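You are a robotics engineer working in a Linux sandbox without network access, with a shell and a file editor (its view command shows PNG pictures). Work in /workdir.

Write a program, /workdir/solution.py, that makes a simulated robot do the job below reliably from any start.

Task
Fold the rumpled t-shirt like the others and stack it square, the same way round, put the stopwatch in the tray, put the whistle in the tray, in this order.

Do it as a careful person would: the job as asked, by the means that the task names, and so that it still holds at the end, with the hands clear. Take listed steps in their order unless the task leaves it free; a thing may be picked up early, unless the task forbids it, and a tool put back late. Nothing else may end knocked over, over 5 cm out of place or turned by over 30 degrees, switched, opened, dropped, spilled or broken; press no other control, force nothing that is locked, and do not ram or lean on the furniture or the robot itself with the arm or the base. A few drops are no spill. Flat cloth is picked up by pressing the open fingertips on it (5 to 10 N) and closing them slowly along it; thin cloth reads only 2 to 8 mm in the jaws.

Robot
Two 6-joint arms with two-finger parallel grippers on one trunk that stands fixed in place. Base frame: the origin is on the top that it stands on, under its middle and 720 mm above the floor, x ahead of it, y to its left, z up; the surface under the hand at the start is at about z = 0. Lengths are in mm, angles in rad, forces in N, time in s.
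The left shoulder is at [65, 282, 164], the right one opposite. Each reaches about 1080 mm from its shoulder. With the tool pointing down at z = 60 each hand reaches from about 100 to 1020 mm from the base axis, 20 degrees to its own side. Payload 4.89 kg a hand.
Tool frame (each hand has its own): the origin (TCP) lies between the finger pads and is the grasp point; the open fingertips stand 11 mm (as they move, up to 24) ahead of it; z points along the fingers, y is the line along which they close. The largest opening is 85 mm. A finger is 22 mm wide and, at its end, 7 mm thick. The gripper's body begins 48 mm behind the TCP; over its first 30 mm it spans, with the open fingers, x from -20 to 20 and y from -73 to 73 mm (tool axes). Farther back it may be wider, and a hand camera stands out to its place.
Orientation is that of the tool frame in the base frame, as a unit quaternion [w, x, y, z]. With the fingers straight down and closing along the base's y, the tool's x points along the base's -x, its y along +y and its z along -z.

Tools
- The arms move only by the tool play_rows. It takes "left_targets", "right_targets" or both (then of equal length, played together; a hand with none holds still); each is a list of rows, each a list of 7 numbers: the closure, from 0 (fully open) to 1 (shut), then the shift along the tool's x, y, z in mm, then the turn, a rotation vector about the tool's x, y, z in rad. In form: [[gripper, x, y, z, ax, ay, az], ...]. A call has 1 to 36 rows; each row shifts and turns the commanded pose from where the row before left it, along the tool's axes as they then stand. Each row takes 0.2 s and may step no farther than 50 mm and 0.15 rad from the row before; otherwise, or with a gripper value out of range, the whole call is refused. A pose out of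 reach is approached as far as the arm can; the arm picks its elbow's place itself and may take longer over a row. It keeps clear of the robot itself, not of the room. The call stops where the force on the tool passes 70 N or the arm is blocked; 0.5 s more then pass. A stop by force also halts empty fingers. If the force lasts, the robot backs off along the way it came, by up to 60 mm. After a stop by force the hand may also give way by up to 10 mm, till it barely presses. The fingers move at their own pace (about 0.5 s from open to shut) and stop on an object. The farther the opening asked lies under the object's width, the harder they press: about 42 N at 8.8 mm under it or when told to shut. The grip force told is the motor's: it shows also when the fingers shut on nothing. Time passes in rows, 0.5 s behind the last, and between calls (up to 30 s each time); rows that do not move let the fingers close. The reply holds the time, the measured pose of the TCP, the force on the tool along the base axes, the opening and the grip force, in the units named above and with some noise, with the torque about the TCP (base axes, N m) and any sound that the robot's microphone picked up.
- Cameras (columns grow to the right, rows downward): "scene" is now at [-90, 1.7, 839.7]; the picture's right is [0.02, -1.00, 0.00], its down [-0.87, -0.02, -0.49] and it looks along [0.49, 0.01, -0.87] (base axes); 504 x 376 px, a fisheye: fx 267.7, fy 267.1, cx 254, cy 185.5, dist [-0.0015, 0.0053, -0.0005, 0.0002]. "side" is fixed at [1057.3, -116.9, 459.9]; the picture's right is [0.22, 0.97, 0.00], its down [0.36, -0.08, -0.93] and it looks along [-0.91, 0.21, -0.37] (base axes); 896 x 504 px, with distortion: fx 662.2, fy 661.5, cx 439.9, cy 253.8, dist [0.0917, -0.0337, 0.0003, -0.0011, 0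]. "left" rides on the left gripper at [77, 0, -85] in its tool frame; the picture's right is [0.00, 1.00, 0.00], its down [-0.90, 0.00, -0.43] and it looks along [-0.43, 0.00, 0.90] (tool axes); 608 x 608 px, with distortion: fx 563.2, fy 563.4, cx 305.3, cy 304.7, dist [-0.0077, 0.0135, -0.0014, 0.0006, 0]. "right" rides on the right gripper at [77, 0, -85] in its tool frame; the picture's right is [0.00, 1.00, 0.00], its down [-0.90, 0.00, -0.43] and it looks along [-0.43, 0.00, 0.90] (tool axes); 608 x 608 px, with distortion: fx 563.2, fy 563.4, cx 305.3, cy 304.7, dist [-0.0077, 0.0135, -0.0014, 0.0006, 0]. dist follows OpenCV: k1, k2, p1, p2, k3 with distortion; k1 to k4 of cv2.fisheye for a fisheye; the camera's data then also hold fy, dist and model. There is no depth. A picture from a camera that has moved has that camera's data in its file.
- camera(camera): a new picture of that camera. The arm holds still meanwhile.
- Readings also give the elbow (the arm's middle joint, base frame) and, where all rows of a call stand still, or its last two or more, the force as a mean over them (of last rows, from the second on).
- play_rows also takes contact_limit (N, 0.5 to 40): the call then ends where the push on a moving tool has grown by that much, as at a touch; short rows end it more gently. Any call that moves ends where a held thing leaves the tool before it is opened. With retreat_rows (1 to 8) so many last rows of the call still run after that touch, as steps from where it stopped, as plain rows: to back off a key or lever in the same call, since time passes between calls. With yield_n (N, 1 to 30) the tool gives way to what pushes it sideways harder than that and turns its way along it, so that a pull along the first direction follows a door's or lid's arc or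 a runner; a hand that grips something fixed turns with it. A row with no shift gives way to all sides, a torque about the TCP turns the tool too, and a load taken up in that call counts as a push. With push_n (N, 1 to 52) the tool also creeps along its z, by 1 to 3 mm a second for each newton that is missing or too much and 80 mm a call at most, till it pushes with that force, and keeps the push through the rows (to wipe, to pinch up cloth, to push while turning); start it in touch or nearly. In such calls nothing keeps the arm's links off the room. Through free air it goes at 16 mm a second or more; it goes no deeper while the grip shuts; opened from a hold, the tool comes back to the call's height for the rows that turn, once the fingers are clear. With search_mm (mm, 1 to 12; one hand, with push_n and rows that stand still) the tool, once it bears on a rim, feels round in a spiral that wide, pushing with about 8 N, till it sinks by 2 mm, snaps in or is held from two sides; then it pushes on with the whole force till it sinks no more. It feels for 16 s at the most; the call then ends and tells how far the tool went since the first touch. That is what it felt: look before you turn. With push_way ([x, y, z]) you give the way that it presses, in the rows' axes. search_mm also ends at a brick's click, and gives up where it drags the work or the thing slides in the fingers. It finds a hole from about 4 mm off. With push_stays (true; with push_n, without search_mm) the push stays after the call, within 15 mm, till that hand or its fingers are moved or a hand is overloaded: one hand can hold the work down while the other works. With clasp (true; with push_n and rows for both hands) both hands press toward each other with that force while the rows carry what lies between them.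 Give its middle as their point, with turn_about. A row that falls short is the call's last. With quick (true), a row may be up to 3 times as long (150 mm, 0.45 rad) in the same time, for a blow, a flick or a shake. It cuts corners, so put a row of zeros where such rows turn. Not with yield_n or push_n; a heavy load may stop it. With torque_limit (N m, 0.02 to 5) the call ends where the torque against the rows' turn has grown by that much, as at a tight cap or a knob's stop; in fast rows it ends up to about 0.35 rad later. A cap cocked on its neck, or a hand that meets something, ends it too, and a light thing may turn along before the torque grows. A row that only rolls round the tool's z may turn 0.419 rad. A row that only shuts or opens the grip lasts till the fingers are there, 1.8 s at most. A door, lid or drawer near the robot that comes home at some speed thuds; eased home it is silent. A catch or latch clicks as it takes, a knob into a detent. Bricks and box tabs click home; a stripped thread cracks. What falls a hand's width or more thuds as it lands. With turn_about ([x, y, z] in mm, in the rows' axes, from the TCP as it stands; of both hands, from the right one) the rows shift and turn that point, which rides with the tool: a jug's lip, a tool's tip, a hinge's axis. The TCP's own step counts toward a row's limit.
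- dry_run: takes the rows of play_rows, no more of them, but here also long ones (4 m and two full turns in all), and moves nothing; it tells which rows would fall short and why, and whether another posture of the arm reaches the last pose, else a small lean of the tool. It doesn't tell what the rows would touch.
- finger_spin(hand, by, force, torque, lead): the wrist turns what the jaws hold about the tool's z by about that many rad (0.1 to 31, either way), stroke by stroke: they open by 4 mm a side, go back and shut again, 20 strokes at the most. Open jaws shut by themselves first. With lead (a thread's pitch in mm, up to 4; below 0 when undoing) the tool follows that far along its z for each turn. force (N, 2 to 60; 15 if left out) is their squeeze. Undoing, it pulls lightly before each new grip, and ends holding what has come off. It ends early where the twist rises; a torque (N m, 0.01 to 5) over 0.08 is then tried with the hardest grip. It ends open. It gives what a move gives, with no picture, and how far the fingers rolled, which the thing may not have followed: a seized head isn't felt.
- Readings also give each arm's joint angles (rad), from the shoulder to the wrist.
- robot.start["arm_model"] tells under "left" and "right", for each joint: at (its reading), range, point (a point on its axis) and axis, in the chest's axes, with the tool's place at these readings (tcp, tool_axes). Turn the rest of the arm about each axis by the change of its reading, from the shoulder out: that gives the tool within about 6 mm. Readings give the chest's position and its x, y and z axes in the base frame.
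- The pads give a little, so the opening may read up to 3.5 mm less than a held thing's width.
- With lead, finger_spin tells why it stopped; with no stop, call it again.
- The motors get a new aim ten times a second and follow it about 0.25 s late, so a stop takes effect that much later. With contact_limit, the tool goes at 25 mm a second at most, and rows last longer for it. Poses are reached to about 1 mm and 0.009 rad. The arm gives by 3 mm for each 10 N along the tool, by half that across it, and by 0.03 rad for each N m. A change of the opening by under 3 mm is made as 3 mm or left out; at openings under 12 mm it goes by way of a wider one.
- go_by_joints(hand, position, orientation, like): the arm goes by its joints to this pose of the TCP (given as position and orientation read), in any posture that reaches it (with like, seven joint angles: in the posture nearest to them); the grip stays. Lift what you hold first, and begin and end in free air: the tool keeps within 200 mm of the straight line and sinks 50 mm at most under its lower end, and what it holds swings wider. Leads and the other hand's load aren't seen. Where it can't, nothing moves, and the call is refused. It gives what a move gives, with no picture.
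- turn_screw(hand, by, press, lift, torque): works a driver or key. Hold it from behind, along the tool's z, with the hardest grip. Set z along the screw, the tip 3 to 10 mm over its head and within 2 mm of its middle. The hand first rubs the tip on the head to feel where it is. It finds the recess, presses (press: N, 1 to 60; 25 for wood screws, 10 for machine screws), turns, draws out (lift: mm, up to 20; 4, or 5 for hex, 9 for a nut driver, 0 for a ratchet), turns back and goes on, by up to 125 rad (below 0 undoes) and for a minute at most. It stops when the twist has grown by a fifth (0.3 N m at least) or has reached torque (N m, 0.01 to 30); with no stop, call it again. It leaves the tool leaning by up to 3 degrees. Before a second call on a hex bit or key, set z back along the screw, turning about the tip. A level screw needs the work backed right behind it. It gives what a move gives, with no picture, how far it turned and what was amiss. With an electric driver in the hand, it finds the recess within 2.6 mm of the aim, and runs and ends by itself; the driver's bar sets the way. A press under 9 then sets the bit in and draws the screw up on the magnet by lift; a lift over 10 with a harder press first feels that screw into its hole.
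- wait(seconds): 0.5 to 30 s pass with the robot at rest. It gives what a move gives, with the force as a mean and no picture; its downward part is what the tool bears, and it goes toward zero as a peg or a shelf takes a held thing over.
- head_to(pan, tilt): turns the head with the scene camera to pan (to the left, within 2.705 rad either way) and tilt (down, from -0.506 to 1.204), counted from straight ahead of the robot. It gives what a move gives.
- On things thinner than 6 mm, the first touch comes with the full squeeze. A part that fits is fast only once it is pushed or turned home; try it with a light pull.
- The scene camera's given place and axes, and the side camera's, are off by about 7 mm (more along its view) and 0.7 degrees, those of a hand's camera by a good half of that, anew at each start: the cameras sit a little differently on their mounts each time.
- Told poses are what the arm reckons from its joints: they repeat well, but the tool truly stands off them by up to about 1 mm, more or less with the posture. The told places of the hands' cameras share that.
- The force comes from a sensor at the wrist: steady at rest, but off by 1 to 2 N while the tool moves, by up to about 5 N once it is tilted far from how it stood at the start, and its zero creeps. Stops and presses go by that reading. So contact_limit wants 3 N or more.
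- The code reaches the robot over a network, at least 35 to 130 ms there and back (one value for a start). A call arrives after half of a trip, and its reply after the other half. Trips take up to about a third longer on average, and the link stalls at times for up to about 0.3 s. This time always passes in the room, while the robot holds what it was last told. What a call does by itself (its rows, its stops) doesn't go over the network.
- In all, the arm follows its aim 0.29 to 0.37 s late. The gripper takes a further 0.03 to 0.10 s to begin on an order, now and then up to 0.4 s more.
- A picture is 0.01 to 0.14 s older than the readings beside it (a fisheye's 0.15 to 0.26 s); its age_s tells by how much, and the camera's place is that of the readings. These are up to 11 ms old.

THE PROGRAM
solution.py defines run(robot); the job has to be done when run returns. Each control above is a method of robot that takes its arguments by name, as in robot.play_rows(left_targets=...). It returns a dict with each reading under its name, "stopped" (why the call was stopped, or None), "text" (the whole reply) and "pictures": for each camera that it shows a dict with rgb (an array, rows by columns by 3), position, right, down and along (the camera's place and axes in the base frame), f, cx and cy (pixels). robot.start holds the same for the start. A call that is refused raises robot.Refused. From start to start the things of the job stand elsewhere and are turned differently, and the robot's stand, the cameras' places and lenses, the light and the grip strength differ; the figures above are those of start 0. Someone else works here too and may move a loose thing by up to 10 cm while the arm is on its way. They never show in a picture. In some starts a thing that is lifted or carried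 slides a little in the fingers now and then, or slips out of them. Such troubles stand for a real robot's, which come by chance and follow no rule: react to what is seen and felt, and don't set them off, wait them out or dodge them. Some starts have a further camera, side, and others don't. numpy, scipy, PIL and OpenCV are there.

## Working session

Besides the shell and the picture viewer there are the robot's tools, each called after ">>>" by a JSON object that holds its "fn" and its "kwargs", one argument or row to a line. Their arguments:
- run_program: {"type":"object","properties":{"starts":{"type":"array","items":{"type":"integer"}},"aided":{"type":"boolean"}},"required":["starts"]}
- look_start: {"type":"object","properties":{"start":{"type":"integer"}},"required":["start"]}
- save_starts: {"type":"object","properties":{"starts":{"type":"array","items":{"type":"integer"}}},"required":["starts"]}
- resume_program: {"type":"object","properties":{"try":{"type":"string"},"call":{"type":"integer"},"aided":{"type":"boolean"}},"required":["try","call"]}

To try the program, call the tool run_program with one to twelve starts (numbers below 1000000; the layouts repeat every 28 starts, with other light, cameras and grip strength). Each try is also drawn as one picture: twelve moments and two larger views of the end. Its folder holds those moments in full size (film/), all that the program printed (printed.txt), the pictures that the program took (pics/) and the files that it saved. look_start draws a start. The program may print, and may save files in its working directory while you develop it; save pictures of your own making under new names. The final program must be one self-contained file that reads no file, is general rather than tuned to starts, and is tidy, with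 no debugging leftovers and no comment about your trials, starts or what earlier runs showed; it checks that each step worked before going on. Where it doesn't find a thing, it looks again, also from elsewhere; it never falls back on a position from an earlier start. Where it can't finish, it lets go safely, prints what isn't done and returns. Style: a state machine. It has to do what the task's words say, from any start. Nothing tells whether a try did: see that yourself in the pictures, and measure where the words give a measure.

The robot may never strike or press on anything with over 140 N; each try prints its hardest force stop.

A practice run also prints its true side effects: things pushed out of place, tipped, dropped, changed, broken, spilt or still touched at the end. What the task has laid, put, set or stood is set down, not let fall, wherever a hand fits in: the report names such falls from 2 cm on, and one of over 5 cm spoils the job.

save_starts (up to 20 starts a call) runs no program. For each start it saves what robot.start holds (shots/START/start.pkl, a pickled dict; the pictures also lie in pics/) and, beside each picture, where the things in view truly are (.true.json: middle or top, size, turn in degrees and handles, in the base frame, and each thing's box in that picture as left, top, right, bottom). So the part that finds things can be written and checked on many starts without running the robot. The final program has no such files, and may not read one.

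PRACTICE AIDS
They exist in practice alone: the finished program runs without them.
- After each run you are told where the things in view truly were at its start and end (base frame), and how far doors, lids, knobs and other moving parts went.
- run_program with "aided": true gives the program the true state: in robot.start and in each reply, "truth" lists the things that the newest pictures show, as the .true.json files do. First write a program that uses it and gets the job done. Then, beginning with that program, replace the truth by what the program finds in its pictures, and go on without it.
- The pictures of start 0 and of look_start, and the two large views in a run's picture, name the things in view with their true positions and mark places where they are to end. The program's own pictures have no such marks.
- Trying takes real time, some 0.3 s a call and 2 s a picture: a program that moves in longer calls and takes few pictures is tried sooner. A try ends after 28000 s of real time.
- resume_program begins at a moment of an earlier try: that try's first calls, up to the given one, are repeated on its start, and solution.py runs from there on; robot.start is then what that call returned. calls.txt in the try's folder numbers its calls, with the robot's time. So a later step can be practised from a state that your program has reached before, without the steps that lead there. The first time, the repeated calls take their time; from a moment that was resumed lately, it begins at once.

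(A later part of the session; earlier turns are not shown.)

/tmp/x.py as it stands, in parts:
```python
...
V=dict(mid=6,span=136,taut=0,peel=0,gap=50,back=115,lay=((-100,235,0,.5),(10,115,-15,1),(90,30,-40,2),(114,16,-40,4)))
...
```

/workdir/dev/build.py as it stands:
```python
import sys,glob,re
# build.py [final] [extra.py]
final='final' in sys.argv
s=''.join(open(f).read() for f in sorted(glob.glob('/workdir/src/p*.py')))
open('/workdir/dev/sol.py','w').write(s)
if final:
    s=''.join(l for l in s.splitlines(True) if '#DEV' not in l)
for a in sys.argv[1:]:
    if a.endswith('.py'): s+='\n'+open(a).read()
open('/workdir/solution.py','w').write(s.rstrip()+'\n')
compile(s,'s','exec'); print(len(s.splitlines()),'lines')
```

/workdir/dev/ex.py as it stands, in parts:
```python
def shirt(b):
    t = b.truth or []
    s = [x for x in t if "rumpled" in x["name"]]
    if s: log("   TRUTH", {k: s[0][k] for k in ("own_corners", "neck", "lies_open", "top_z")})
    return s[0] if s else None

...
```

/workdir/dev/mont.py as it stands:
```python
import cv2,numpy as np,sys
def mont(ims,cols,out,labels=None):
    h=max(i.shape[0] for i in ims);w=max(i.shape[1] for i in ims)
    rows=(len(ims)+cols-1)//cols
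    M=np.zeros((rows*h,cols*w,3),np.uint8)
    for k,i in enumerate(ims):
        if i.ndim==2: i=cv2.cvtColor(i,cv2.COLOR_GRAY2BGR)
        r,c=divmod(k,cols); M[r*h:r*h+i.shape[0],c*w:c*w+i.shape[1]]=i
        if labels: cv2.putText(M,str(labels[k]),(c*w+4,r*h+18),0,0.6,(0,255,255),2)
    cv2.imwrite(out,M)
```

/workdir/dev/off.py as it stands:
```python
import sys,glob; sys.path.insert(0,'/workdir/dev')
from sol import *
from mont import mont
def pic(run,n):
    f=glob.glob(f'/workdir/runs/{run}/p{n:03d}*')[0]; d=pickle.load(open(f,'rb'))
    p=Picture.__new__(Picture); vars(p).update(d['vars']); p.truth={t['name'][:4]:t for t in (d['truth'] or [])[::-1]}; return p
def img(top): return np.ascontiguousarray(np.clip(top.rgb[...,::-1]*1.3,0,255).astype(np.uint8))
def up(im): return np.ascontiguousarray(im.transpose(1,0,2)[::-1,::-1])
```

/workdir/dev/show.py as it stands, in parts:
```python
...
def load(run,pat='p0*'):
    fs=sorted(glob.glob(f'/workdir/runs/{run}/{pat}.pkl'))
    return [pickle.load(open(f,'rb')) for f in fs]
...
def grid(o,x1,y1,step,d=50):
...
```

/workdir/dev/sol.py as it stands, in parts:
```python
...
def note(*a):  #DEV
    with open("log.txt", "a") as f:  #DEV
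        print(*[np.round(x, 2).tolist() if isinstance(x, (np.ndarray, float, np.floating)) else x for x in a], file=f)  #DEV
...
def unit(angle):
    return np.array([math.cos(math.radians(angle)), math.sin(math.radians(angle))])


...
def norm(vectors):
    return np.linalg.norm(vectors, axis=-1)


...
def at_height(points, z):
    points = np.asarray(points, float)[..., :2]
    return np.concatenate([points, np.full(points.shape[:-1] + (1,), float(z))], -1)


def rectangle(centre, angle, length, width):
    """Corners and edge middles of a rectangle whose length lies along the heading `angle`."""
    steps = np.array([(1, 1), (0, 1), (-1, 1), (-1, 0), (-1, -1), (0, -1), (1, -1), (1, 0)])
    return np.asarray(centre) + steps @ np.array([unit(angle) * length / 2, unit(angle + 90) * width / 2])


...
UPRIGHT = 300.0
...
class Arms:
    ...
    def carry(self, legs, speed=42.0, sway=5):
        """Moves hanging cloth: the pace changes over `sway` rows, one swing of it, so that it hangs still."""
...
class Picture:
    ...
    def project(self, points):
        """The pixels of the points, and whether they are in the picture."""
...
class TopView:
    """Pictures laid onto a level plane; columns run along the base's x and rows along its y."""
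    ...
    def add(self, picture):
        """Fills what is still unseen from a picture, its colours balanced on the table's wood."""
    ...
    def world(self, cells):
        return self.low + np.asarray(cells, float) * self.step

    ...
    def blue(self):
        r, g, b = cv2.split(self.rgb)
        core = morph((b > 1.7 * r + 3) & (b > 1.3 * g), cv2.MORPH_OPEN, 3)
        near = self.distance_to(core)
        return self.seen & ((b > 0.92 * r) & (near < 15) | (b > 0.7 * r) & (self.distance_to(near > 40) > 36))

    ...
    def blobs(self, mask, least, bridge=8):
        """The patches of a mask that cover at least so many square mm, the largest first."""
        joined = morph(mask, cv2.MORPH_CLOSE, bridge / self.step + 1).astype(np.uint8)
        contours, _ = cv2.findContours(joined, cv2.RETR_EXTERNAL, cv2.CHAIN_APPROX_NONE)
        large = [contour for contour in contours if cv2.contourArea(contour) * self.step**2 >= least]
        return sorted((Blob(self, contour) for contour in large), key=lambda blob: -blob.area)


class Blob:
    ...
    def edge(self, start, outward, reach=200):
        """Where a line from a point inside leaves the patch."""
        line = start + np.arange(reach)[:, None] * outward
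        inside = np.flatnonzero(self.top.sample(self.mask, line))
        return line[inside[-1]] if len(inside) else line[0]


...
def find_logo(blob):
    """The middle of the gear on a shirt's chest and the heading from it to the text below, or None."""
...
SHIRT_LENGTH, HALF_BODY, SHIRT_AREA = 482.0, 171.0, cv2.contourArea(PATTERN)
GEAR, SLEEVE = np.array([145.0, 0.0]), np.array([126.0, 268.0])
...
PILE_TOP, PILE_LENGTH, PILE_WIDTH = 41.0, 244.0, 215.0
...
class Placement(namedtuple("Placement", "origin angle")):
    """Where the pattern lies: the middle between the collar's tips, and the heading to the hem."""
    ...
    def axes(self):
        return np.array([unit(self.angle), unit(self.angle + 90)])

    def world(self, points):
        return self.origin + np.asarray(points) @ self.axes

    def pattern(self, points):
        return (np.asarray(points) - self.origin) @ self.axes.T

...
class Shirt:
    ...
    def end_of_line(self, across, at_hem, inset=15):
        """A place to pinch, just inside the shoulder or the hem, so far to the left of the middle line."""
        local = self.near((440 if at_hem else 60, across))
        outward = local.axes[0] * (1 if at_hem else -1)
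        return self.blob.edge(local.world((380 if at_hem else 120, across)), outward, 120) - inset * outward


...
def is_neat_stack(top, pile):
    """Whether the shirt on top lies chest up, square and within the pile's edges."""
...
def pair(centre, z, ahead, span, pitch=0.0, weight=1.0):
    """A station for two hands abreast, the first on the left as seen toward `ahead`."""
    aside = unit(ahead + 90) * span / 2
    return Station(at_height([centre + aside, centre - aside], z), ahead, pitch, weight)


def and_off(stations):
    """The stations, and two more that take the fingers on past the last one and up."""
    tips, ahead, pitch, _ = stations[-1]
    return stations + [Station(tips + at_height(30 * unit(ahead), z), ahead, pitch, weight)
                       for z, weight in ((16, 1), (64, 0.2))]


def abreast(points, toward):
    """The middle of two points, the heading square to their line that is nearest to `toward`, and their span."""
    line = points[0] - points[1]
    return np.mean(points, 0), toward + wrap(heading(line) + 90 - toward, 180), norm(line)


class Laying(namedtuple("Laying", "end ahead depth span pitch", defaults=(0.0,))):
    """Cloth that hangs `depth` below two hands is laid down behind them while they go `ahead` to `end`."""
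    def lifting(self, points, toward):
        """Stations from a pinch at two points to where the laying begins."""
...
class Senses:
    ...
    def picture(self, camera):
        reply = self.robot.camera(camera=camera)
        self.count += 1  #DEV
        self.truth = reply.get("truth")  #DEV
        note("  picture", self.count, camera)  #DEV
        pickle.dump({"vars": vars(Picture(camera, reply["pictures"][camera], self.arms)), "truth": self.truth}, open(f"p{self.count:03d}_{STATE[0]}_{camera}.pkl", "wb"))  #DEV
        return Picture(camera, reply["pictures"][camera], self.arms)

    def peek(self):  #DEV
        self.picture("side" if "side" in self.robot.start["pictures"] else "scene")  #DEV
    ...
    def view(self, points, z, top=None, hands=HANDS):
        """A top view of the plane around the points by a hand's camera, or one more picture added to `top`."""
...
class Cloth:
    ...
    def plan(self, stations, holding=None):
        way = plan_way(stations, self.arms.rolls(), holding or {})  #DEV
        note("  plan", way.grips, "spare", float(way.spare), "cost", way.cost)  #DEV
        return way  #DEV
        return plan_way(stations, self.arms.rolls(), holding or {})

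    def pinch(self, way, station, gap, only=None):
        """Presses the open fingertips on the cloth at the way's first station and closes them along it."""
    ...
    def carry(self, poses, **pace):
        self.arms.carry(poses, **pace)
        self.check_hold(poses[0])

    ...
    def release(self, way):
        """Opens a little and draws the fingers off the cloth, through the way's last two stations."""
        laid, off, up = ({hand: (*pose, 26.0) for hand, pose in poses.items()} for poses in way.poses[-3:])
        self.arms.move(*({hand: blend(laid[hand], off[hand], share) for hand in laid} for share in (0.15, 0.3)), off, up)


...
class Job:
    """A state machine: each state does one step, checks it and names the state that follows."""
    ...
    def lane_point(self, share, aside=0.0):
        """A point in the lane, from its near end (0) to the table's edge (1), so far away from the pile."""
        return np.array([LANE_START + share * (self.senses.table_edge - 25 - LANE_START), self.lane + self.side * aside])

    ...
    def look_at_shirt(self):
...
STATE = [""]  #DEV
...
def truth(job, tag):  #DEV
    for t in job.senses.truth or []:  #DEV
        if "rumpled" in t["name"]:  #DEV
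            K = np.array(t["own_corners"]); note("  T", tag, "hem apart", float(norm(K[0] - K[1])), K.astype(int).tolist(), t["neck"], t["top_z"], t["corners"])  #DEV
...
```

View /workdir/v/a.png

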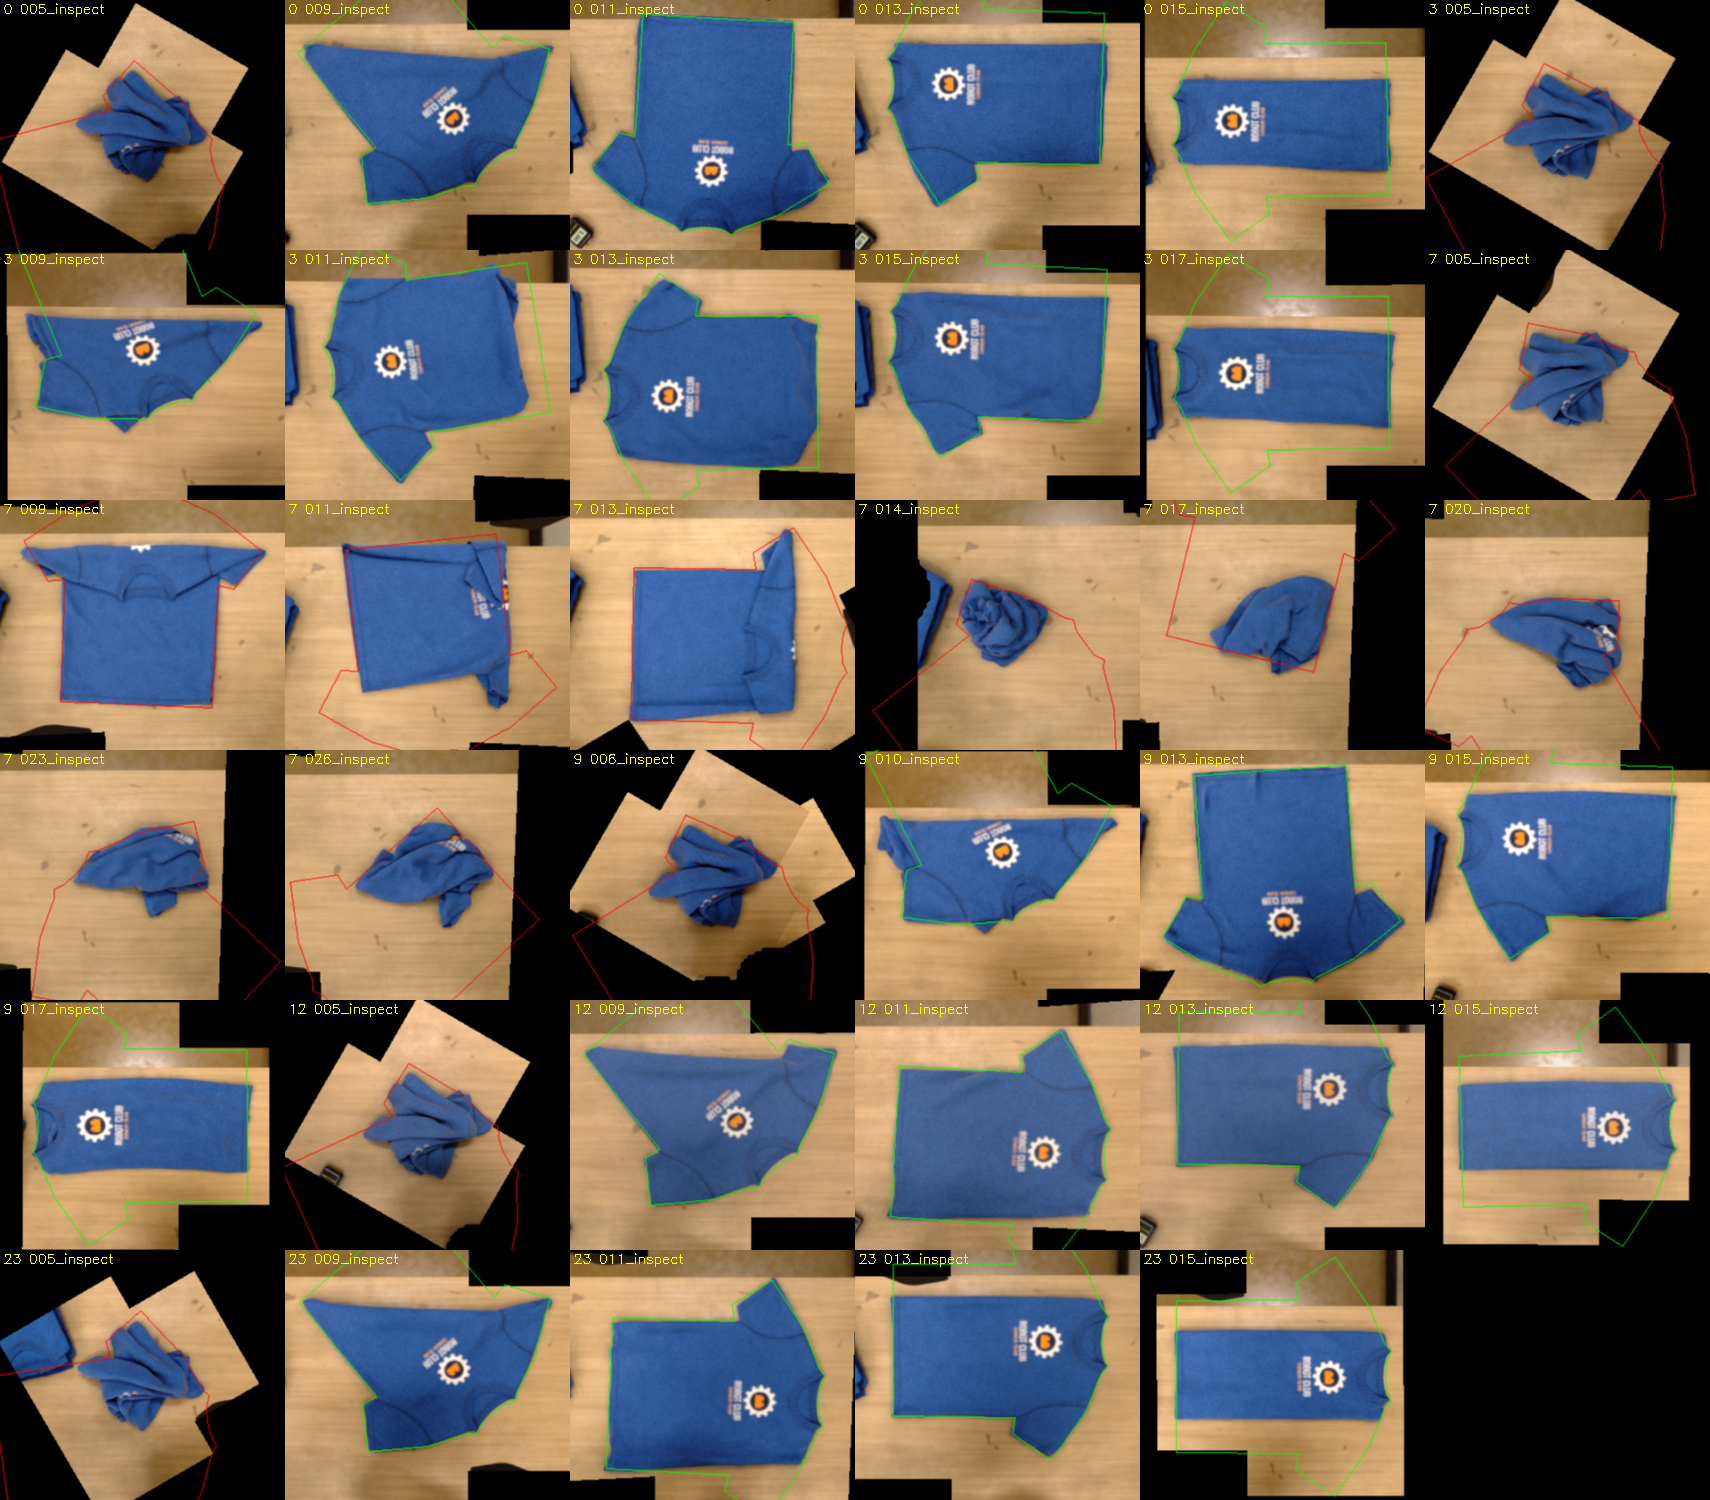

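```bash
cd /workdir && cat > dev/st.py <<'E'
"""st.py RUNPREFIX: final stacks, top view aligned on the pile + side crop"""
import sys,glob,re,os; sys.path.insert(0,'/workdir/dev')
from off import *
ims=[]
for d in sorted(sum([glob.glob(f'/workdir/runs/{r}*') for r in sys.argv[1].split(',')],[]),key=lambda x:(x[:17],int(x.split('start')[1]))):
    log=open(d+'/log.txt').read()
    m=re.findall(r'found pile \[(.*?), (.*?)\] (\S+)',log)
    if not m: continue
    x,y,a=map(float,m[-1]); fr=Placement(np.array([x,y]),a)
    for f in sorted(glob.glob(d+'/p*check_stack*pkl')):
        p=pic(os.path.basename(d),int(os.path.basename(f)[1:4]))
        if 'side' in f or 'scene' in f:
            if 'scene' in f or len(sys.argv)<3: continue
            px,_=p.project(at_height(rectangle(fr.origin,a,270,250),50)); c=(px.min(0)+px.max(0))/2; w=int(np.ptp(px[:,0]))
            im=cv2.resize(cv2.getRectSubPix(np.ascontiguousarray(p.rgb[...,::-1]),(w,w),tuple(map(float,c))),(340,340))
        else:
            top=TopView((-170,-170),(170,170),1.0,0); top.grid=at_height(fr.world(top.grid[...,:2]),59); top.add(p)
            im=img(top); cv2.rectangle(im,(170-122,170-107),(170+122,170+107),(0,255,0)); im=np.ascontiguousarray(im.transpose(1,0,2))
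        cv2.putText(im,os.path.basename(d),(3,13),0,0.45,(0,255,255),1); ims.append(im)
mont(ims,5 if len(sys.argv)<3 else 4,'/workdir/v/a.png')
E
python3 dev/st.py 017 side
```

```text
(no output)
```

View /workdir/v/a.png

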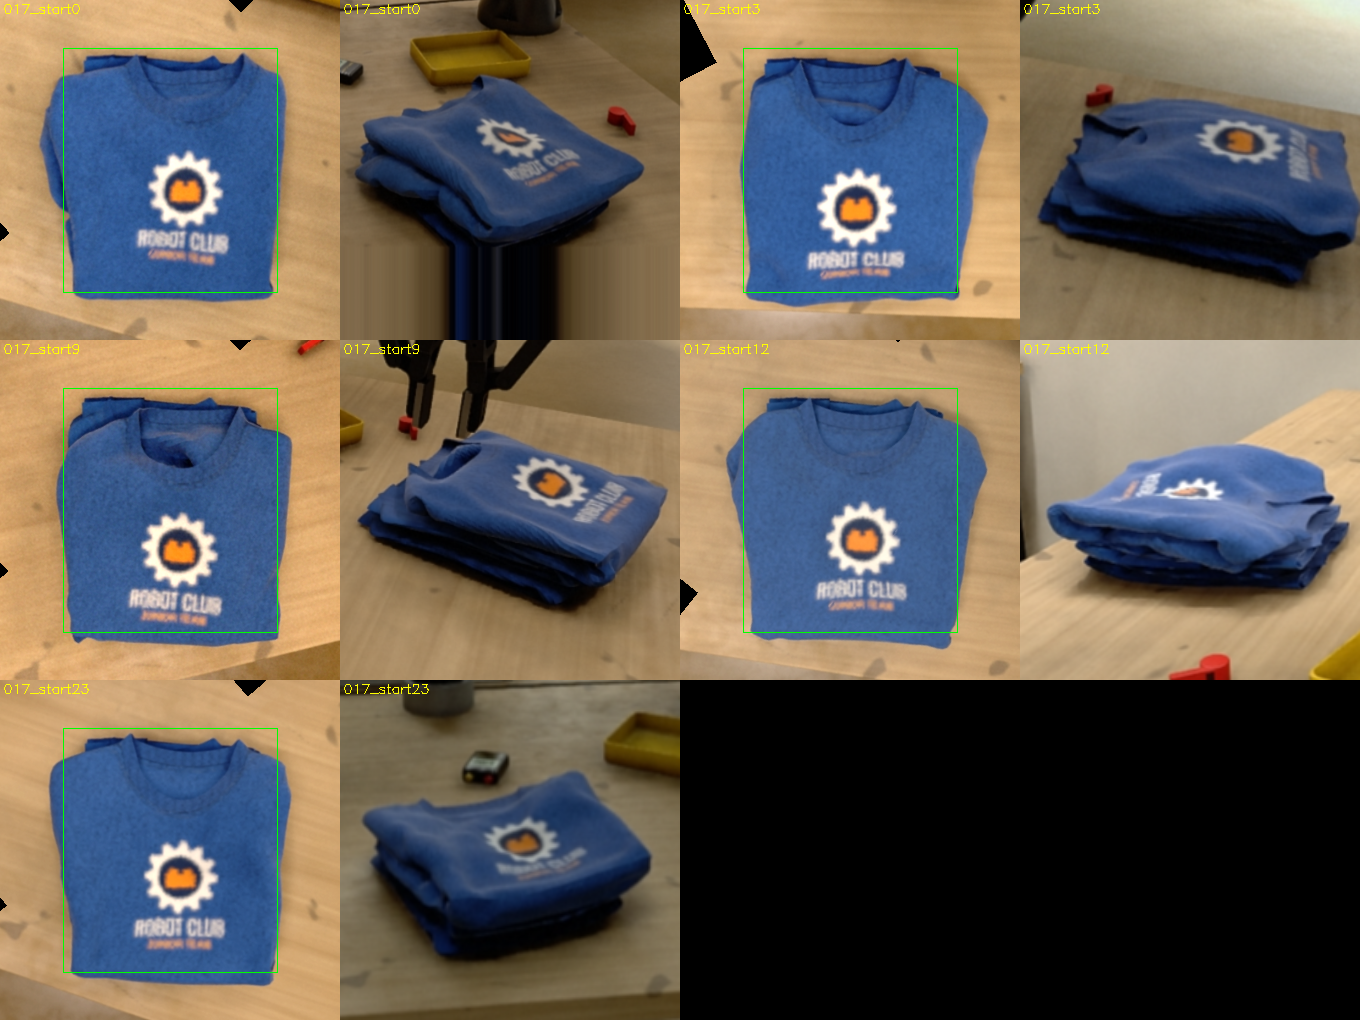

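```bash
cd /workdir && grep -h "T hang" runs/017*/log.txt | cut -c1-200; X0=100 X1=896 python3 dev/v.py 017 'p*stack_side.pkl' 380 0,3,9,12,23; python3 - <<'E'
import json,glob
d=json.load(open('/workdir/shots/0/pics/000_scene.true.json'))
for t in d['things']:
    if 'shirt' in t['name']: print(t)
E
X0=100 X1=896 python3 dev/v.py 017 'p???_stack_side.pkl' 380 0,3,9,12,23
```

```text
  T hang hem apart 147.03 [[433, 23, 88], [381, 160, 76], [407, 118, 158], [366, 137, 135]] [361.0, 138.0, 88.0] 324.0 [[451.0, 33.0, 96.0], [378.0, 224.0, 237.0], [314.0, 214.0, 99.0], [365.0, 19.0, 
  T hang hem apart 160.68 [[415, 38, 80], [392, 197, 83], [378, 95, 151], [387, 91, 136]] [360.0, 117.0, 94.0] 333.0 [[454.0, 24.0, 105.0], [431.0, 220.0, 98.0], [340.0, 222.0, 115.0], [336.0, 17.0, 1
  T hang hem apart 147.31 [[424, -70, 77], [385, 72, 81], [377, 5, 160], [388, 30, 146]] [362.0, 19.0, 90.0] 328.0 [[460.0, -65.0, 87.0], [402.0, 127.0, 88.0], [306.0, 102.0, 109.0], [374.0, -98.0, 11
  T hang hem apart 108.42 [[439, 217, 82], [430, 325, 79], [418, 284, 139], [414, 273, 166]] [372.0, 263.0, 79.0] 326.0 [[468.0, 176.0, 82.0], [457.0, 366.0, 78.0], [366.0, 379.0, 119.0], [365.0, 167.
  T hang hem apart 69.11 [[411, 108, 101], [413, 172, 75], [387, 128, 173], [377, 146, 154]] [358.0, 171.0, 81.0] 331.0 [[420.0, 242.0, 283.0], [333.0, 243.0, 127.0], [328.0, 58.0, 139.0], [423.0, 33.
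10
{'name': 'rumpled team t-shirt', 'centre': [376.0, -319.0, 26.0], 'corners': [[504.0, -307.0, 5.0], [391.0, -186.0, 30.0], [257.0, -334.0, 3.0], [364.0, -469.0, 8.0]], 'top_z': 80.0, 'own_corners': [[434.0, -306.0, 6.0], [400.0, -348.0, 2.0], [372.0, -285.0, 1.0], [353.0, -464.0, 7.0]], 'lies_open': 0.21, 'neck': [330.0, -350.0, 2.0], 'box': [310, 160, 380, 220]}
{'name': 'folded team t-shirt', 'centre': [493.0, 163.0, 31.0], 'size': [215.0, 244.0, 21.0], 'yaw': 107.0, 'tilt': 0, 'foot_top_z': [21.0, 41.0], 'box': [187, 130, 248, 187]}
{'name': 'folded team t-shirt', 'centre': [484.0, 150.0, 10.0], 'size': [215.0, 244.0, 21.0], 'yaw': 104.0, 'tilt': 0, 'foot_top_z': [-2.0, 22.0], 'box': [195, 135, 249, 189]}
5
```

View /workdir/v/a.png

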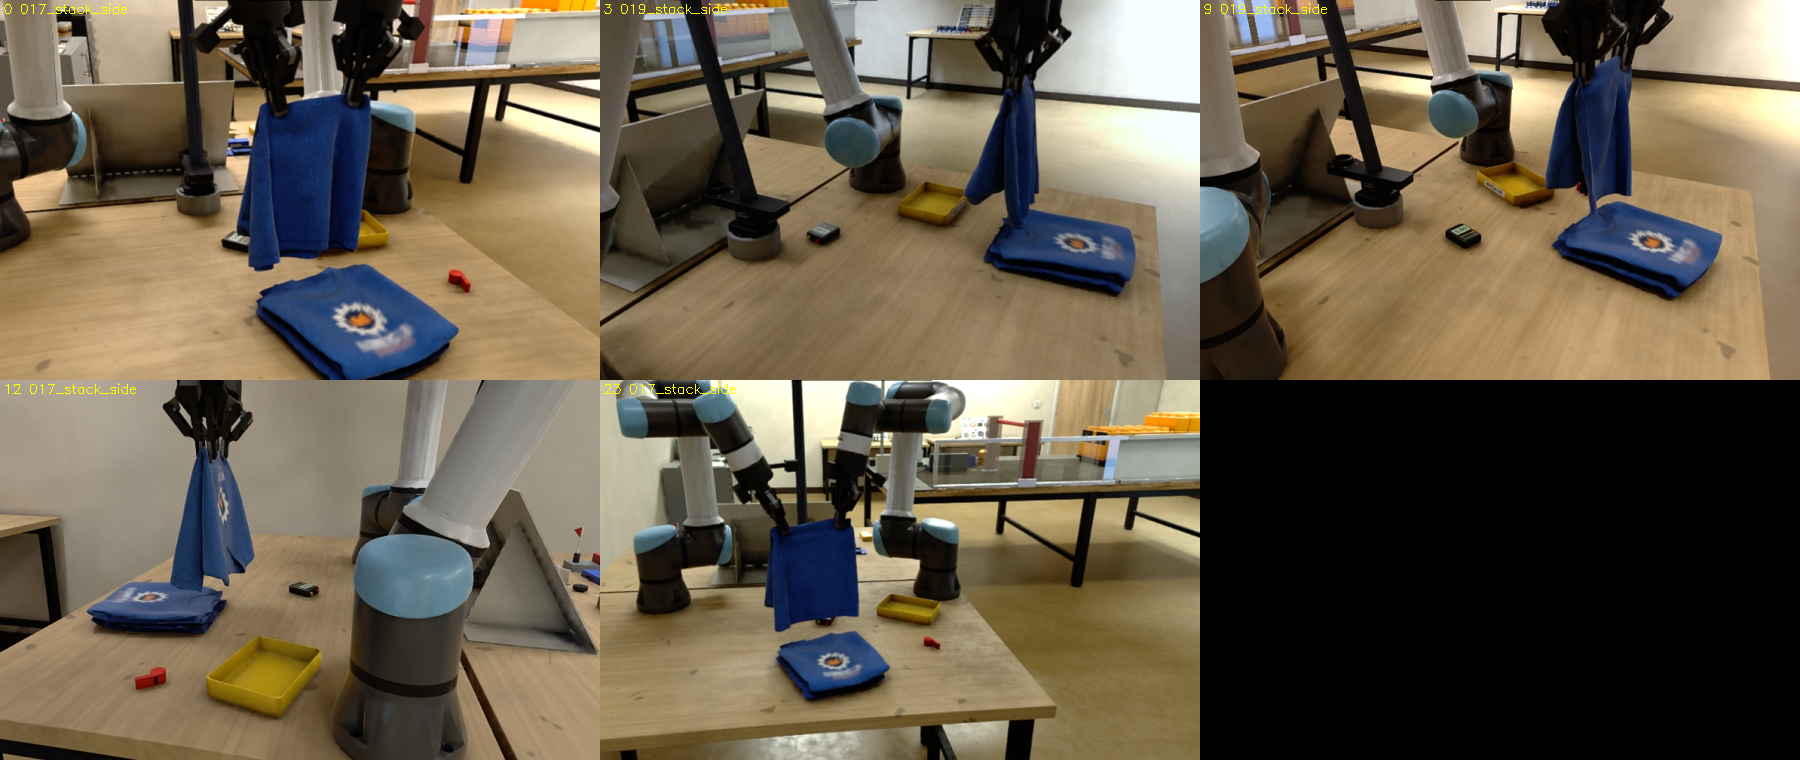

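```bash
cd /workdir && cp -r src src_017 && grep -n "" runs/017_start0/calls.txt | sed -n '36,46p' | cut -c1-120; grep -E "found pile" runs/017_start0/log.txt; sed -n '/STATE spread/,/STATE first_tuck/p' runs/017_start0/log.txt | cut -c1-220; cat dev/s1.py dev/sv.sh
```

```text
36:36 88.8 s play_rows
37:37 89.0 s camera
38:38 94.1 s play_rows
39:39 95.9 s play_rows
40:40 99.6 s play_rows
41:41 99.7 s camera
42:42 105.4 s play_rows
43:43 107.0 s play_rows
44:44 115.0 s play_rows
45:45 120.0 s play_rows
46:46 120.1 s camera
  found pile [496.37, 162.93] 15.95 241.28 216.83
  found pile [496.29, 163.61] 16.39 242.18 216.45
STATE spread 69.0
  doubts {1: [0.0, 0.0, 0.0, 6.0], -1: [0.0, 5.0, 40.0, 40.0]}
  plan (('right', 0), ('left', 0)) spare 10.01 cost 6.75
  spread [[543.45, -532.59, 0.0], [313.78, -301.65, 0.0]] from 224.84 ahead 180
  rows 11 t 73.6 | l [316.0, -305.0, 84.0] [0.0, -0.1, 0.3] 41.6 | r [541.0, -533.0, 83.0] [1.6, -0.9, 0.2] 42.2
  rows 4 t 75.2 | l [317.0, -305.0, 26.0] [-0.9, 0.3, 5.8] 41.9 | r [542.0, -533.0, 24.0] [-0.2, -0.6, 4.9] 42.2
  rows 8 t 83.0 | l [317.0, -305.0, 29.0] [0.3, 0.0, 0.9] 3.2 | r [542.0, -533.0, 28.0] [1.0, 0.0, 0.0] 3.5
  rows 20 t 87.8 | l [693.0, -97.0, 474.0] [-1.0, -1.0, -0.1] 3.2 | r [704.0, -424.0, 474.0] [-0.2, 0.1, 0.0] 3.5
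  rows 1 t 88.8 | l [693.0, -88.0, 475.0] [-1.3, -2.6, -0.3] 3.2 | r [704.0, -433.0, 474.0] [0.7, 2.1, -0.5] 3.5
  stretch 345.7 [0.55, 2.35]
  picture 10 side
  plan (('right', 0), ('left', 0)) spare 29.15 cost 3.55
  rows 21 t 94.1 | l [275.0, -88.0, 33.0] [0.1, -2.3, 0.2] 2.9 | r [280.0, -432.0, 34.0] [0.2, 2.8, -1.0] 3.5
  rows 5 t 95.9 | l [245.0, -88.0, 96.0] [-0.1, 0.3, 0.4] 25.9 | r [256.0, -432.0, 96.0] [-0.4, 1.5, -1.2] 26.2
STATE inspect 95.9
  rows 14 t 99.6 | l [382.0, 65.0, 258.0] [-0.3, -0.8, 0.2] 25.9 | r [405.0, -183.0, 608.0] [0.6, -1.1, -0.2] 85.1
  picture 11 right
  SHIRT area 182132 box [446.36, -250.66] 536.84 489.8 match 0.96 logo True [203.26, -237.09] -3.11 ([218.0, -235.0, 2.0], 24.0, 0.97)
  flat 1 [1.0, 1.0, 1.0, 1.0] length 463.78 share 1.04 creases 0.01
  flat -1 [1.0, 1.0, 1.0, 1.0] length 463.84 share 1.04 creases 0.01
STATE first_tuck 99.6
def tr(job,tag):
    job.senses.picture("side")
    for t in job.senses.truth or []:
        if "rumpled" in t["name"]:
            K=np.array(t["own_corners"]); note("  T",tag,"hem apart",float(norm(K[0]-K[1])),K.astype(int).tolist(),t["neck"],t["top_z"],t["corners"])
def run(robot):
    STATE[0]="stack"
    job=Job(robot); cloth=job.cloth
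    pc,pa=np.array([527.,263]),2.0
    start=90.; centre=np.array([541.9,-127.2])+V["mid"]*unit(start); span=V["span"]; hs=span+V["taut"]
    turn,hang=wrap(pa-start),pc-V["back"]*unit(pa)
    st=[pair(centre,2,start,span,0,UPRIGHT)]
    st+=[pair(centre+V["peel"]*k*unit(start),z,start,hs,0,.5) for k,z in ((.4,130),(1,270))]
    c2=centre+V["peel"]*unit(start)
    st+=[pair(c2+(hang-c2)*share,z,start+turn*turned,hs,0,.5) for share,turned,z in ((.5,.55,310),(1,1,305))]
    st+=[pair(pc+far*unit(pa),PILE_TOP+z,pa,span+8,pitch,w) for far,z,pitch,w in V["lay"]]
    way=cloth.plan(and_off(st))
    cloth.pinch(way,st[0],V["gap"])
    cloth.carry(way.poses[1:5],speed=36,sway=4); tr(job,"hang"); job.senses.picture("scene")
    cloth.carry(way.poses[5:-2],speed=26,sway=2)
    cloth.release(way); tr(job,"end")
    job.senses.view(rectangle(pc,pa,320,300),55)
(cat dev/s1.py; echo 'V=dict(mid=6,span=136,taut=0,peel=0,gap=50,back=115,lay=((-100,235,0,.5),(10,115,-15,1),(90,30,-40,2),(114,16,-40,4)))'; echo "V.update($1)") > /tmp/x.py; python3 dev/build.py /tmp/x.py; date
```

```bash
cd /workdir && cat > dev/s2.py <<'E'
def tr(job,tag):
    job.senses.peek(); truth(job,tag)
def ends(shirt,across,i0=18,i1=22):
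    P=shirt.placement
    return [shirt.end_of_line(across,False,i0), shirt.blob.edge(P.world((150,across)),P.axes[0],160)-i1*P.axes[0]]
def halve(job):
    STATE[0]="halve"; cloth,shirt=job.cloth,job.shirt
    pts=[shirt.end_of_line(s*V["hu"],False) for s in (1,-1)]
    down=shirt.placement.pattern(pts)[:,0].mean(); depth=SHIRT_LENGTH-down; top=V["T"]-down
    end=job.lane_point(0.35); ahead=180; span=norm(pts[0]-pts[1])+10
    hem=depth-2*top+V["hem"]
    st=Laying(end+(hem+depth+20)*unit(ahead),ahead,depth,span).lifting(pts,shirt.placement.angle+180); n=len(st)
    st+=[pair(end+s*unit(ahead),z,ahead,span,0,w) for s,z,w in ((hem,depth+15,.3),(hem-(depth-top)/2,(depth+top)/2,.3),(-top,top,.3),(-top/2,top/2,.5),(-22,22,2),(0,14,4))]
    way=cloth.plan(and_off(st)); cloth.pinch(way,st[0],36)
    cloth.carry(way.poses[1:n]); tr(job,"hang")
    cloth.carry(way.poses[n:-2],speed=32,sway=2); cloth.release(way); tr(job,"halved")
    job.shirt_area=rectangle(end+(70,0),0,330,580); job.tucks=1; job.look_at_shirt()
def tuck1(job,pile):
    STATE[0]="tuck1"; cloth,shirt=job.cloth,job.shirt; P=shirt.placement
    pts=ends(shirt,V["f1"]); v=P.pattern(pts)[:,0]; T=v[1]+22; note("  length",T,v)
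    ahead=pile.angle+90; end=pile.world((v.mean()-T/2,V["e1"])); span=v[1]-v[0]+V["taut"]; depth=V["f1"]+SLEEVE[1]-10
    st=Laying(end,ahead,depth,span).lifting(pts,P.angle+90); n=len(st)
    st+=[pair(end-b*unit(ahead),z,ahead,span,-30,w) for b,z,w in ((depth,depth+20,.3),(200,PILE_TOP+200,.5),(25,PILE_TOP+28,2),(0,PILE_TOP+14,4))]
    way=cloth.plan(and_off(st)); cloth.pinch(way,st[0],V["g1"])
    cloth.carry(way.poses[1:n]); tr(job,"hang")
    cloth.carry(way.poses[n:-2],speed=32,sway=3); cloth.release(way); tr(job,"tuck1")
    job.senses.view(rectangle(pile.world((0,-70)),pile.angle,320,460),PILE_TOP+8)
def run(robot):
    job=Job(robot); job.side=-1; job.lane=-260.; job.senses.table_edge=684.
    pile=Placement(np.array([496.3,163.2]),16.1)
    class P: outline=rectangle(pile.origin,pile.angle,260,235)
    job.pile=P; job.shirt_area=rectangle((446,-250),0,520,570); job.look_at_shirt()
    halve(job); tuck1(job,pile)
E
cat > dev/sv.sh <<'E'
(cat dev/s2.py; echo 'V=dict(hu=165,T=246,hem=-8,f1=95,e1=115,taut=10,g1=42)'; echo "V.update($1)"; [ -n "$2" ] && cat $2) > /tmp/x.py; python3 dev/build.py /tmp/x.py; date
E
sh dev/sv.sh ''
```

```text
1545 lines
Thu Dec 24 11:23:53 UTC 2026
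```

>>> {"fn": "resume_program", "kwargs": {
  "try": "017_start0",
  "call": 41,
  "aided": true
}}

```text
start 0: the program ran to its end; ended at 156 s after 22 calls; force stops 0; side effects: none; picture: runs/018_start0/film.png
truly, at the start (base frame, mm): rumpled team t-shirt middle [376.0, -319.0, 26.0], its own corners (two of the hem, then the upper outer ends) [[434.0, -306.0, 6.0], [400.0, -348.0, 2.0], [372.0, -285.0, 1.0], [353.0, -464.0, 7.0]], the middle of its top edge [330.0, -350.0, 2.0], 21% lying open; stopwatch middle [206.0, 53.0, 10.0], turned 140.0 degrees; match tray top [214.0, 258.0, 4.0], turned -89.0 degrees; whistle middle [421.0, 385.0, 9.0], turned -13.0 degrees; folded team t-shirt middle [493.0, 163.0, 31.0], turned 107.0 degrees; folded team t-shirt middle [484.0, 150.0, 10.0], turned 104.0 degrees; tray middle [214.0, 258.0, 15.0], turned -89.0 degrees
truly, at the end (base frame, mm): rumpled team t-shirt middle [508.0, 173.0, 45.0], its own corners (two of the hem, then the upper outer ends) [[444.0, 32.0, 10.0], [392.0, 195.0, 47.0], [497.0, 157.0, 42.0], [543.0, -40.0, 8.0]], the middle of its top edge [382.0, 171.0, 47.0], 39% lying open; stopwatch middle [206.0, 53.0, 10.0], turned 140.0 degrees; match tray top [214.0, 258.0, 4.0], turned -89.0 degrees; whistle middle [421.0, 385.0, 9.0], turned -13.0 degrees
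```

```bash
cd /workdir; grep -vE "picture" runs/018*/log.txt | cut -c1-250; X0=150 X1=800 python3 dev/v.py 018 'p00[2-9]*.pkl,p01*pkl' 400
```

```text
  rows 8 t 102.2 | l [382.0, 65.0, 258.0] [0.0, -0.5, 0.5] 25.9 | r [417.0, -267.0, 649.0] [1.0, -1.6, 0.7] 85.1
  SHIRT area 182040 box [443.89, -243.96] 532.88 490.26 match 0.95 logo True [200.01, -233.69] -3.12 ([218.0, -235.0, 2.0], 24.0, 0.97)
  plan (('right', 0), ('left', 0)) spare -1.99 cost 9.78
  rows 14 t 107.6 | l [275.0, -71.0, 83.0] [-0.3, -0.5, 0.1] 35.8 | r [257.0, -386.0, 84.0] [0.3, -0.5, -0.9] 35.5
  rows 4 t 109.2 | l [275.0, -71.0, 25.0] [-0.4, 0.6, 6.8] 35.8 | r [258.0, -387.0, 26.0] [0.8, -1.3, 9.4] 35.8
  rows 8 t 112.8 | l [275.0, -71.0, 27.0] [-0.3, -0.6, 0.5] 2.6 | r [258.0, -386.0, 28.0] [2.2, -0.2, 0.9] 2.6
  rows 16 t 116.8 | l [362.0, -89.0, 479.0] [0.2, -1.2, -0.3] 2.6 | r [361.0, -431.0, 479.0] [0.5, 0.1, -0.5] 2.6
  T hang hem apart 332.45 [[381, -435, 49], [398, -103, 46], [409, -56, 385], [366, -483, 358]] [333.0, -264.0, 489.0] 509.0 [[407.0, -52.0, 370.0], [351.0, -59.0, 319.0], [363.0, -481.0, 370.0], [375.0, -480.0, 348.0]]
  rows 21 t 121.9 | l [410.0, -89.0, 38.0] [0.2, -1.6, 0.2] 2.6 | r [409.0, -430.0, 38.0] [1.8, 0.5, 0.6] 2.6
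  rows 4 t 123.5 | l [380.0, -89.0, 101.0] [-0.3, -0.5, -0.1] 26.2 | r [379.0, -430.0, 102.0] [0.8, -0.8, -0.5] 26.2
  T halved hem apart 326.3 [[368, -437, 2], [382, -111, 2], [468, -17, 6], [499, -479, 1]] [352.0, -269.0, 5.0] 35.0 [[578.0, -448.0, 8.0], [576.0, -96.0, 15.0], [369.0, -110.0, 13.0], [368.0, -441.0, 12.0]]
  rows 9 t 126.4 | l [383.0, 65.0, 257.0] [-0.6, -0.5, 0.1] 26.2 | r [479.0, -293.0, 464.0] [0.6, -0.3, -0.1] 85.1
  SHIRT area 93688 box [464.16, -249.5] 476.56 256.31 match 0.37 logo True [331.59, -270.87] -0.59 ([352.0, -269.0, 5.0], 35.0, 0.5)
  length 254.0 [38.87, 232.0]
  plan (('right', 1), ('left', 1)) spare 21.65 cost 6.52
  rows 15 t 131.6 | l [564.0, -178.0, 82.0] [-0.1, -0.3, 0.1] 42.2 | r [367.0, -176.0, 84.0] [0.6, -2.3, 0.0] 41.9
  rows 4 t 133.2 | l [565.0, -178.0, 26.0] [-1.8, 0.9, 10.3] 42.9 | r [367.0, -175.0, 27.0] [0.6, -2.1, 8.9] 42.2
  rows 8 t 141.7 | l [565.0, -178.0, 28.0] [0.2, -0.8, 5.1] 7.0 | r [367.0, -176.0, 30.0] [1.9, -2.4, 4.2] 5.1
  rows 15 t 145.5 | l [673.0, -49.0, 417.0] [-2.1, -1.3, -0.7] 3.8 | r [474.0, -112.0, 418.0] [2.7, -1.0, 0.5] 4.8
  T hang hem apart 200.56 [[483, -80, 134], [482, -95, 334], [555, -52, 250], [569, -127, 62]] [466.0, -123.0, 319.0] 413.0 [[694.0, -83.0, 157.0], [658.0, -10.0, 345.0], [465.0, -97.0, 359.0], [454.0, -138.0, 374.0]]
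  rows 20 t 150.4 | l [572.0, 318.0, 80.0] [-2.4, -0.9, 0.1] 3.5 | r [374.0, 254.0, 81.0] [3.1, -1.6, 1.4] 4.8
  rows 5 t 152.2 | l [559.0, 345.0, 143.0] [-0.8, -0.7, 0.3] 25.6 | r [367.0, 277.0, 144.0] [0.6, -0.3, 0.6] 25.6
  T tuck1 hem apart 175.05 [[444, 32, 10], [392, 195, 47], [497, 157, 42], [543, -40, 8]] [382.0, 171.0, 47.0] 73.0 [[645.0, 74.0, 19.0], [588.0, 314.0, 52.0], [361.0, 257.0, 44.0], [543.0, -40.0, 8.0]]
  rows 13 t 155.8 | l [533.0, 124.0, 486.0] [0.1, -0.6, -0.5] 85.1 | r [513.0, -264.0, 258.0] [0.4, -0.7, 0.0] 25.6
6
```

View /workdir/v/a.png

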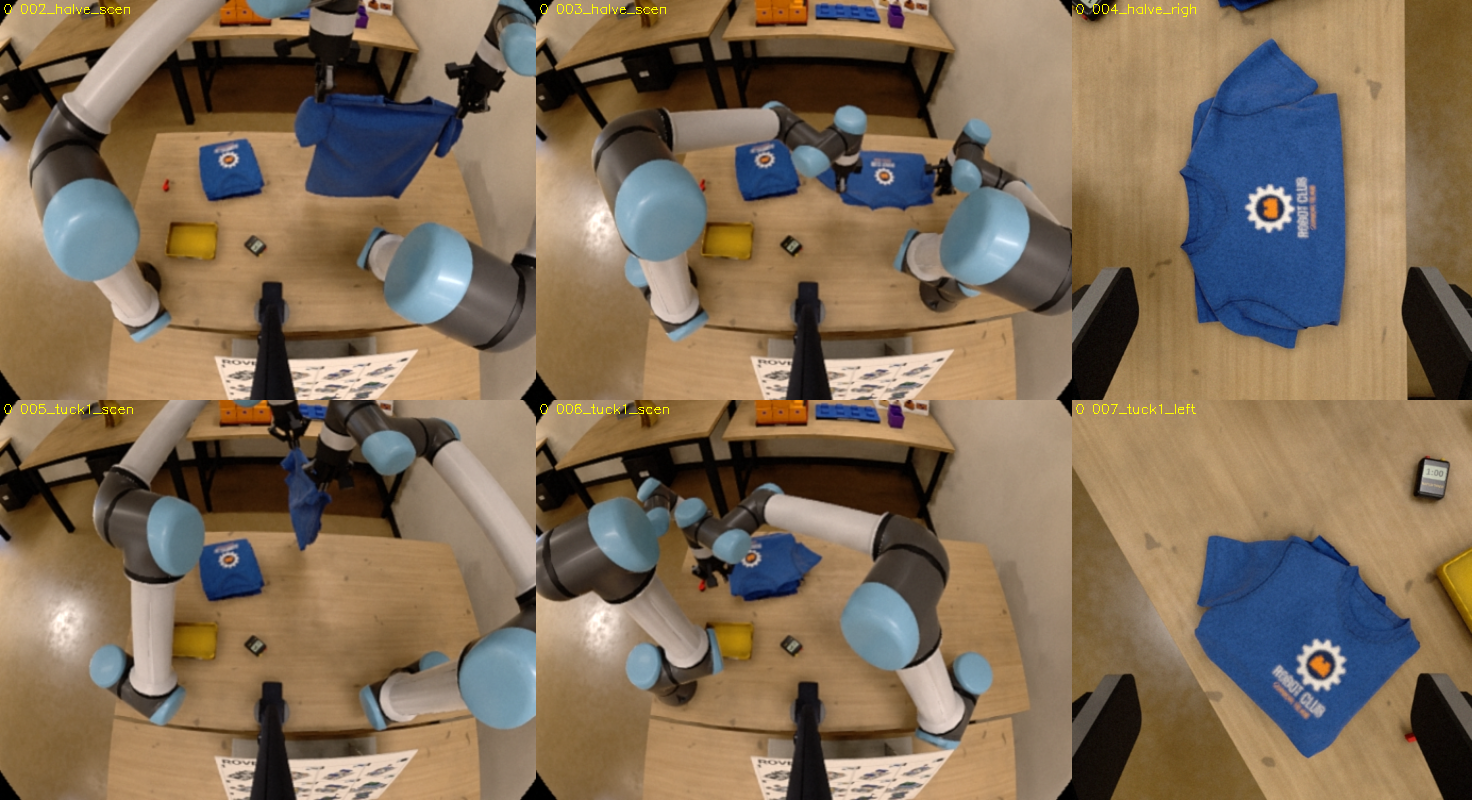

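```bash
cd /workdir && tail -2 runs/018*/calls.txt; cat > /tmp/y.py <<'E'
def tuck2(job,pile):
    STATE[0]="tuck2"; cloth=job.cloth
    top=TopView(pile.origin-330,pile.origin+330,2.0,PILE_TOP+12).add(job.senses.picture("left"))
    blob=top.blobs(top.blue(),30000)[0]; logo=find_logo(blob)
    note("  logo",pile.pattern(logo.centre),logo.angle-pile.angle, pile.pattern(blob.outline).min(0),pile.pattern(blob.outline).max(0))
    pts=pile.world([(V["v0"],V["u2"]),(V["v1"],V["u2"])])
    centre,ahead,span=abreast(pts,pile.angle-90)
    st=[pair(centre,PILE_TOP+V["dz"],ahead,span,0,UPRIGHT)]
    st+=[pair(centre-b*unit(ahead),PILE_TOP+z,ahead,span+V["taut"],p,w) for b,z,p,w in V["c2"]]
    way=cloth.plan(and_off(st)); cloth.pinch(way,st[0],V["g2"])
    cloth.carry(way.poses[1:3],speed=34,sway=3); job.senses.picture("side"); truth(job,"hang")
    cloth.carry(way.poses[3:-2],speed=28,sway=2); cloth.release(way); STATE[0]="check_stack"
    note("  found pile",pile.origin,pile.angle)
    top=job.senses.view(rectangle(pile.origin,pile.angle,360,340),PILE_TOP+18); is_neat_stack(top,pile); job.senses.picture("side"); truth(job,"end")
def run(robot):
    job=Job(robot); job.side=-1; job.lane=-260.; job.senses.table_edge=684.
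    tuck2(job,Placement(np.array([496.3,163.2]),16.1))
E
cat > /tmp/z.py <<'E'
import sys; sys.path.insert(0,'/workdir/dev')
from off import *
p=pic('018_start0',7); fr=Placement(np.array([496.3,163.2]),16.1)
top=TopView((-200,-260),(200,200),1.0,0); top.grid=at_height(fr.world(top.grid[...,:2]),53); top.add(p)
im=img(top); cv2.rectangle(im,(200-122,260-107),(200+122,260+107),(0,255,0))
p=pic('017_start0',2)
top=TopView((-200,-260),(200,200),1.0,0); top.grid=at_height(fr.world(top.grid[...,:2]),38); top.add(p)
im2=img(top); cv2.rectangle(im2,(200-122,260-107),(200+122,260+107),(0,255,0))
cv2.imwrite('/workdir/v/a.png',np.hstack([im.transpose(1,0,2),im2.transpose(1,0,2)]))
E
python3 /tmp/z.py
```

```text
62 155.8 s play_rows
63 156.0 s camera
```

View /workdir/v/a.png

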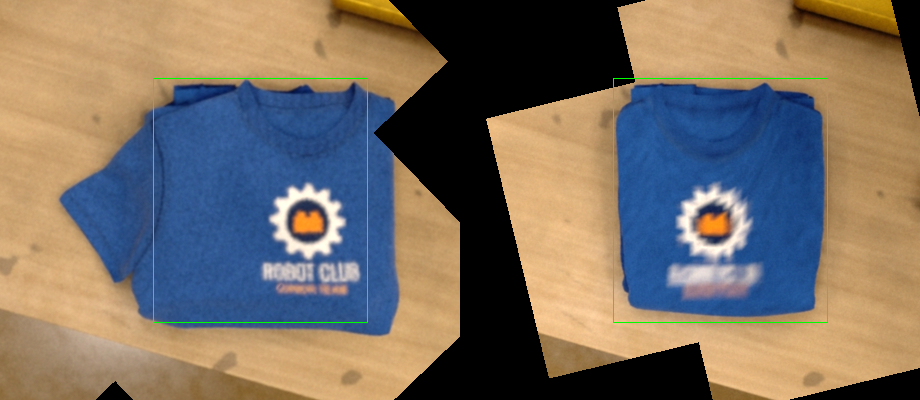

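```bash
cd /workdir && sh dev/sv.sh 'v0=-72,v1=106,u2=-64,dz=2,g2=42,taut=6,c2=((70,100,0,1),(165,190,0,1),(70,98,-15,1),(0,28,-30,2),(-24,14,-30,4))' /tmp/y.py
```

```text
1562 lines
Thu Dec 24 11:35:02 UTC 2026
```

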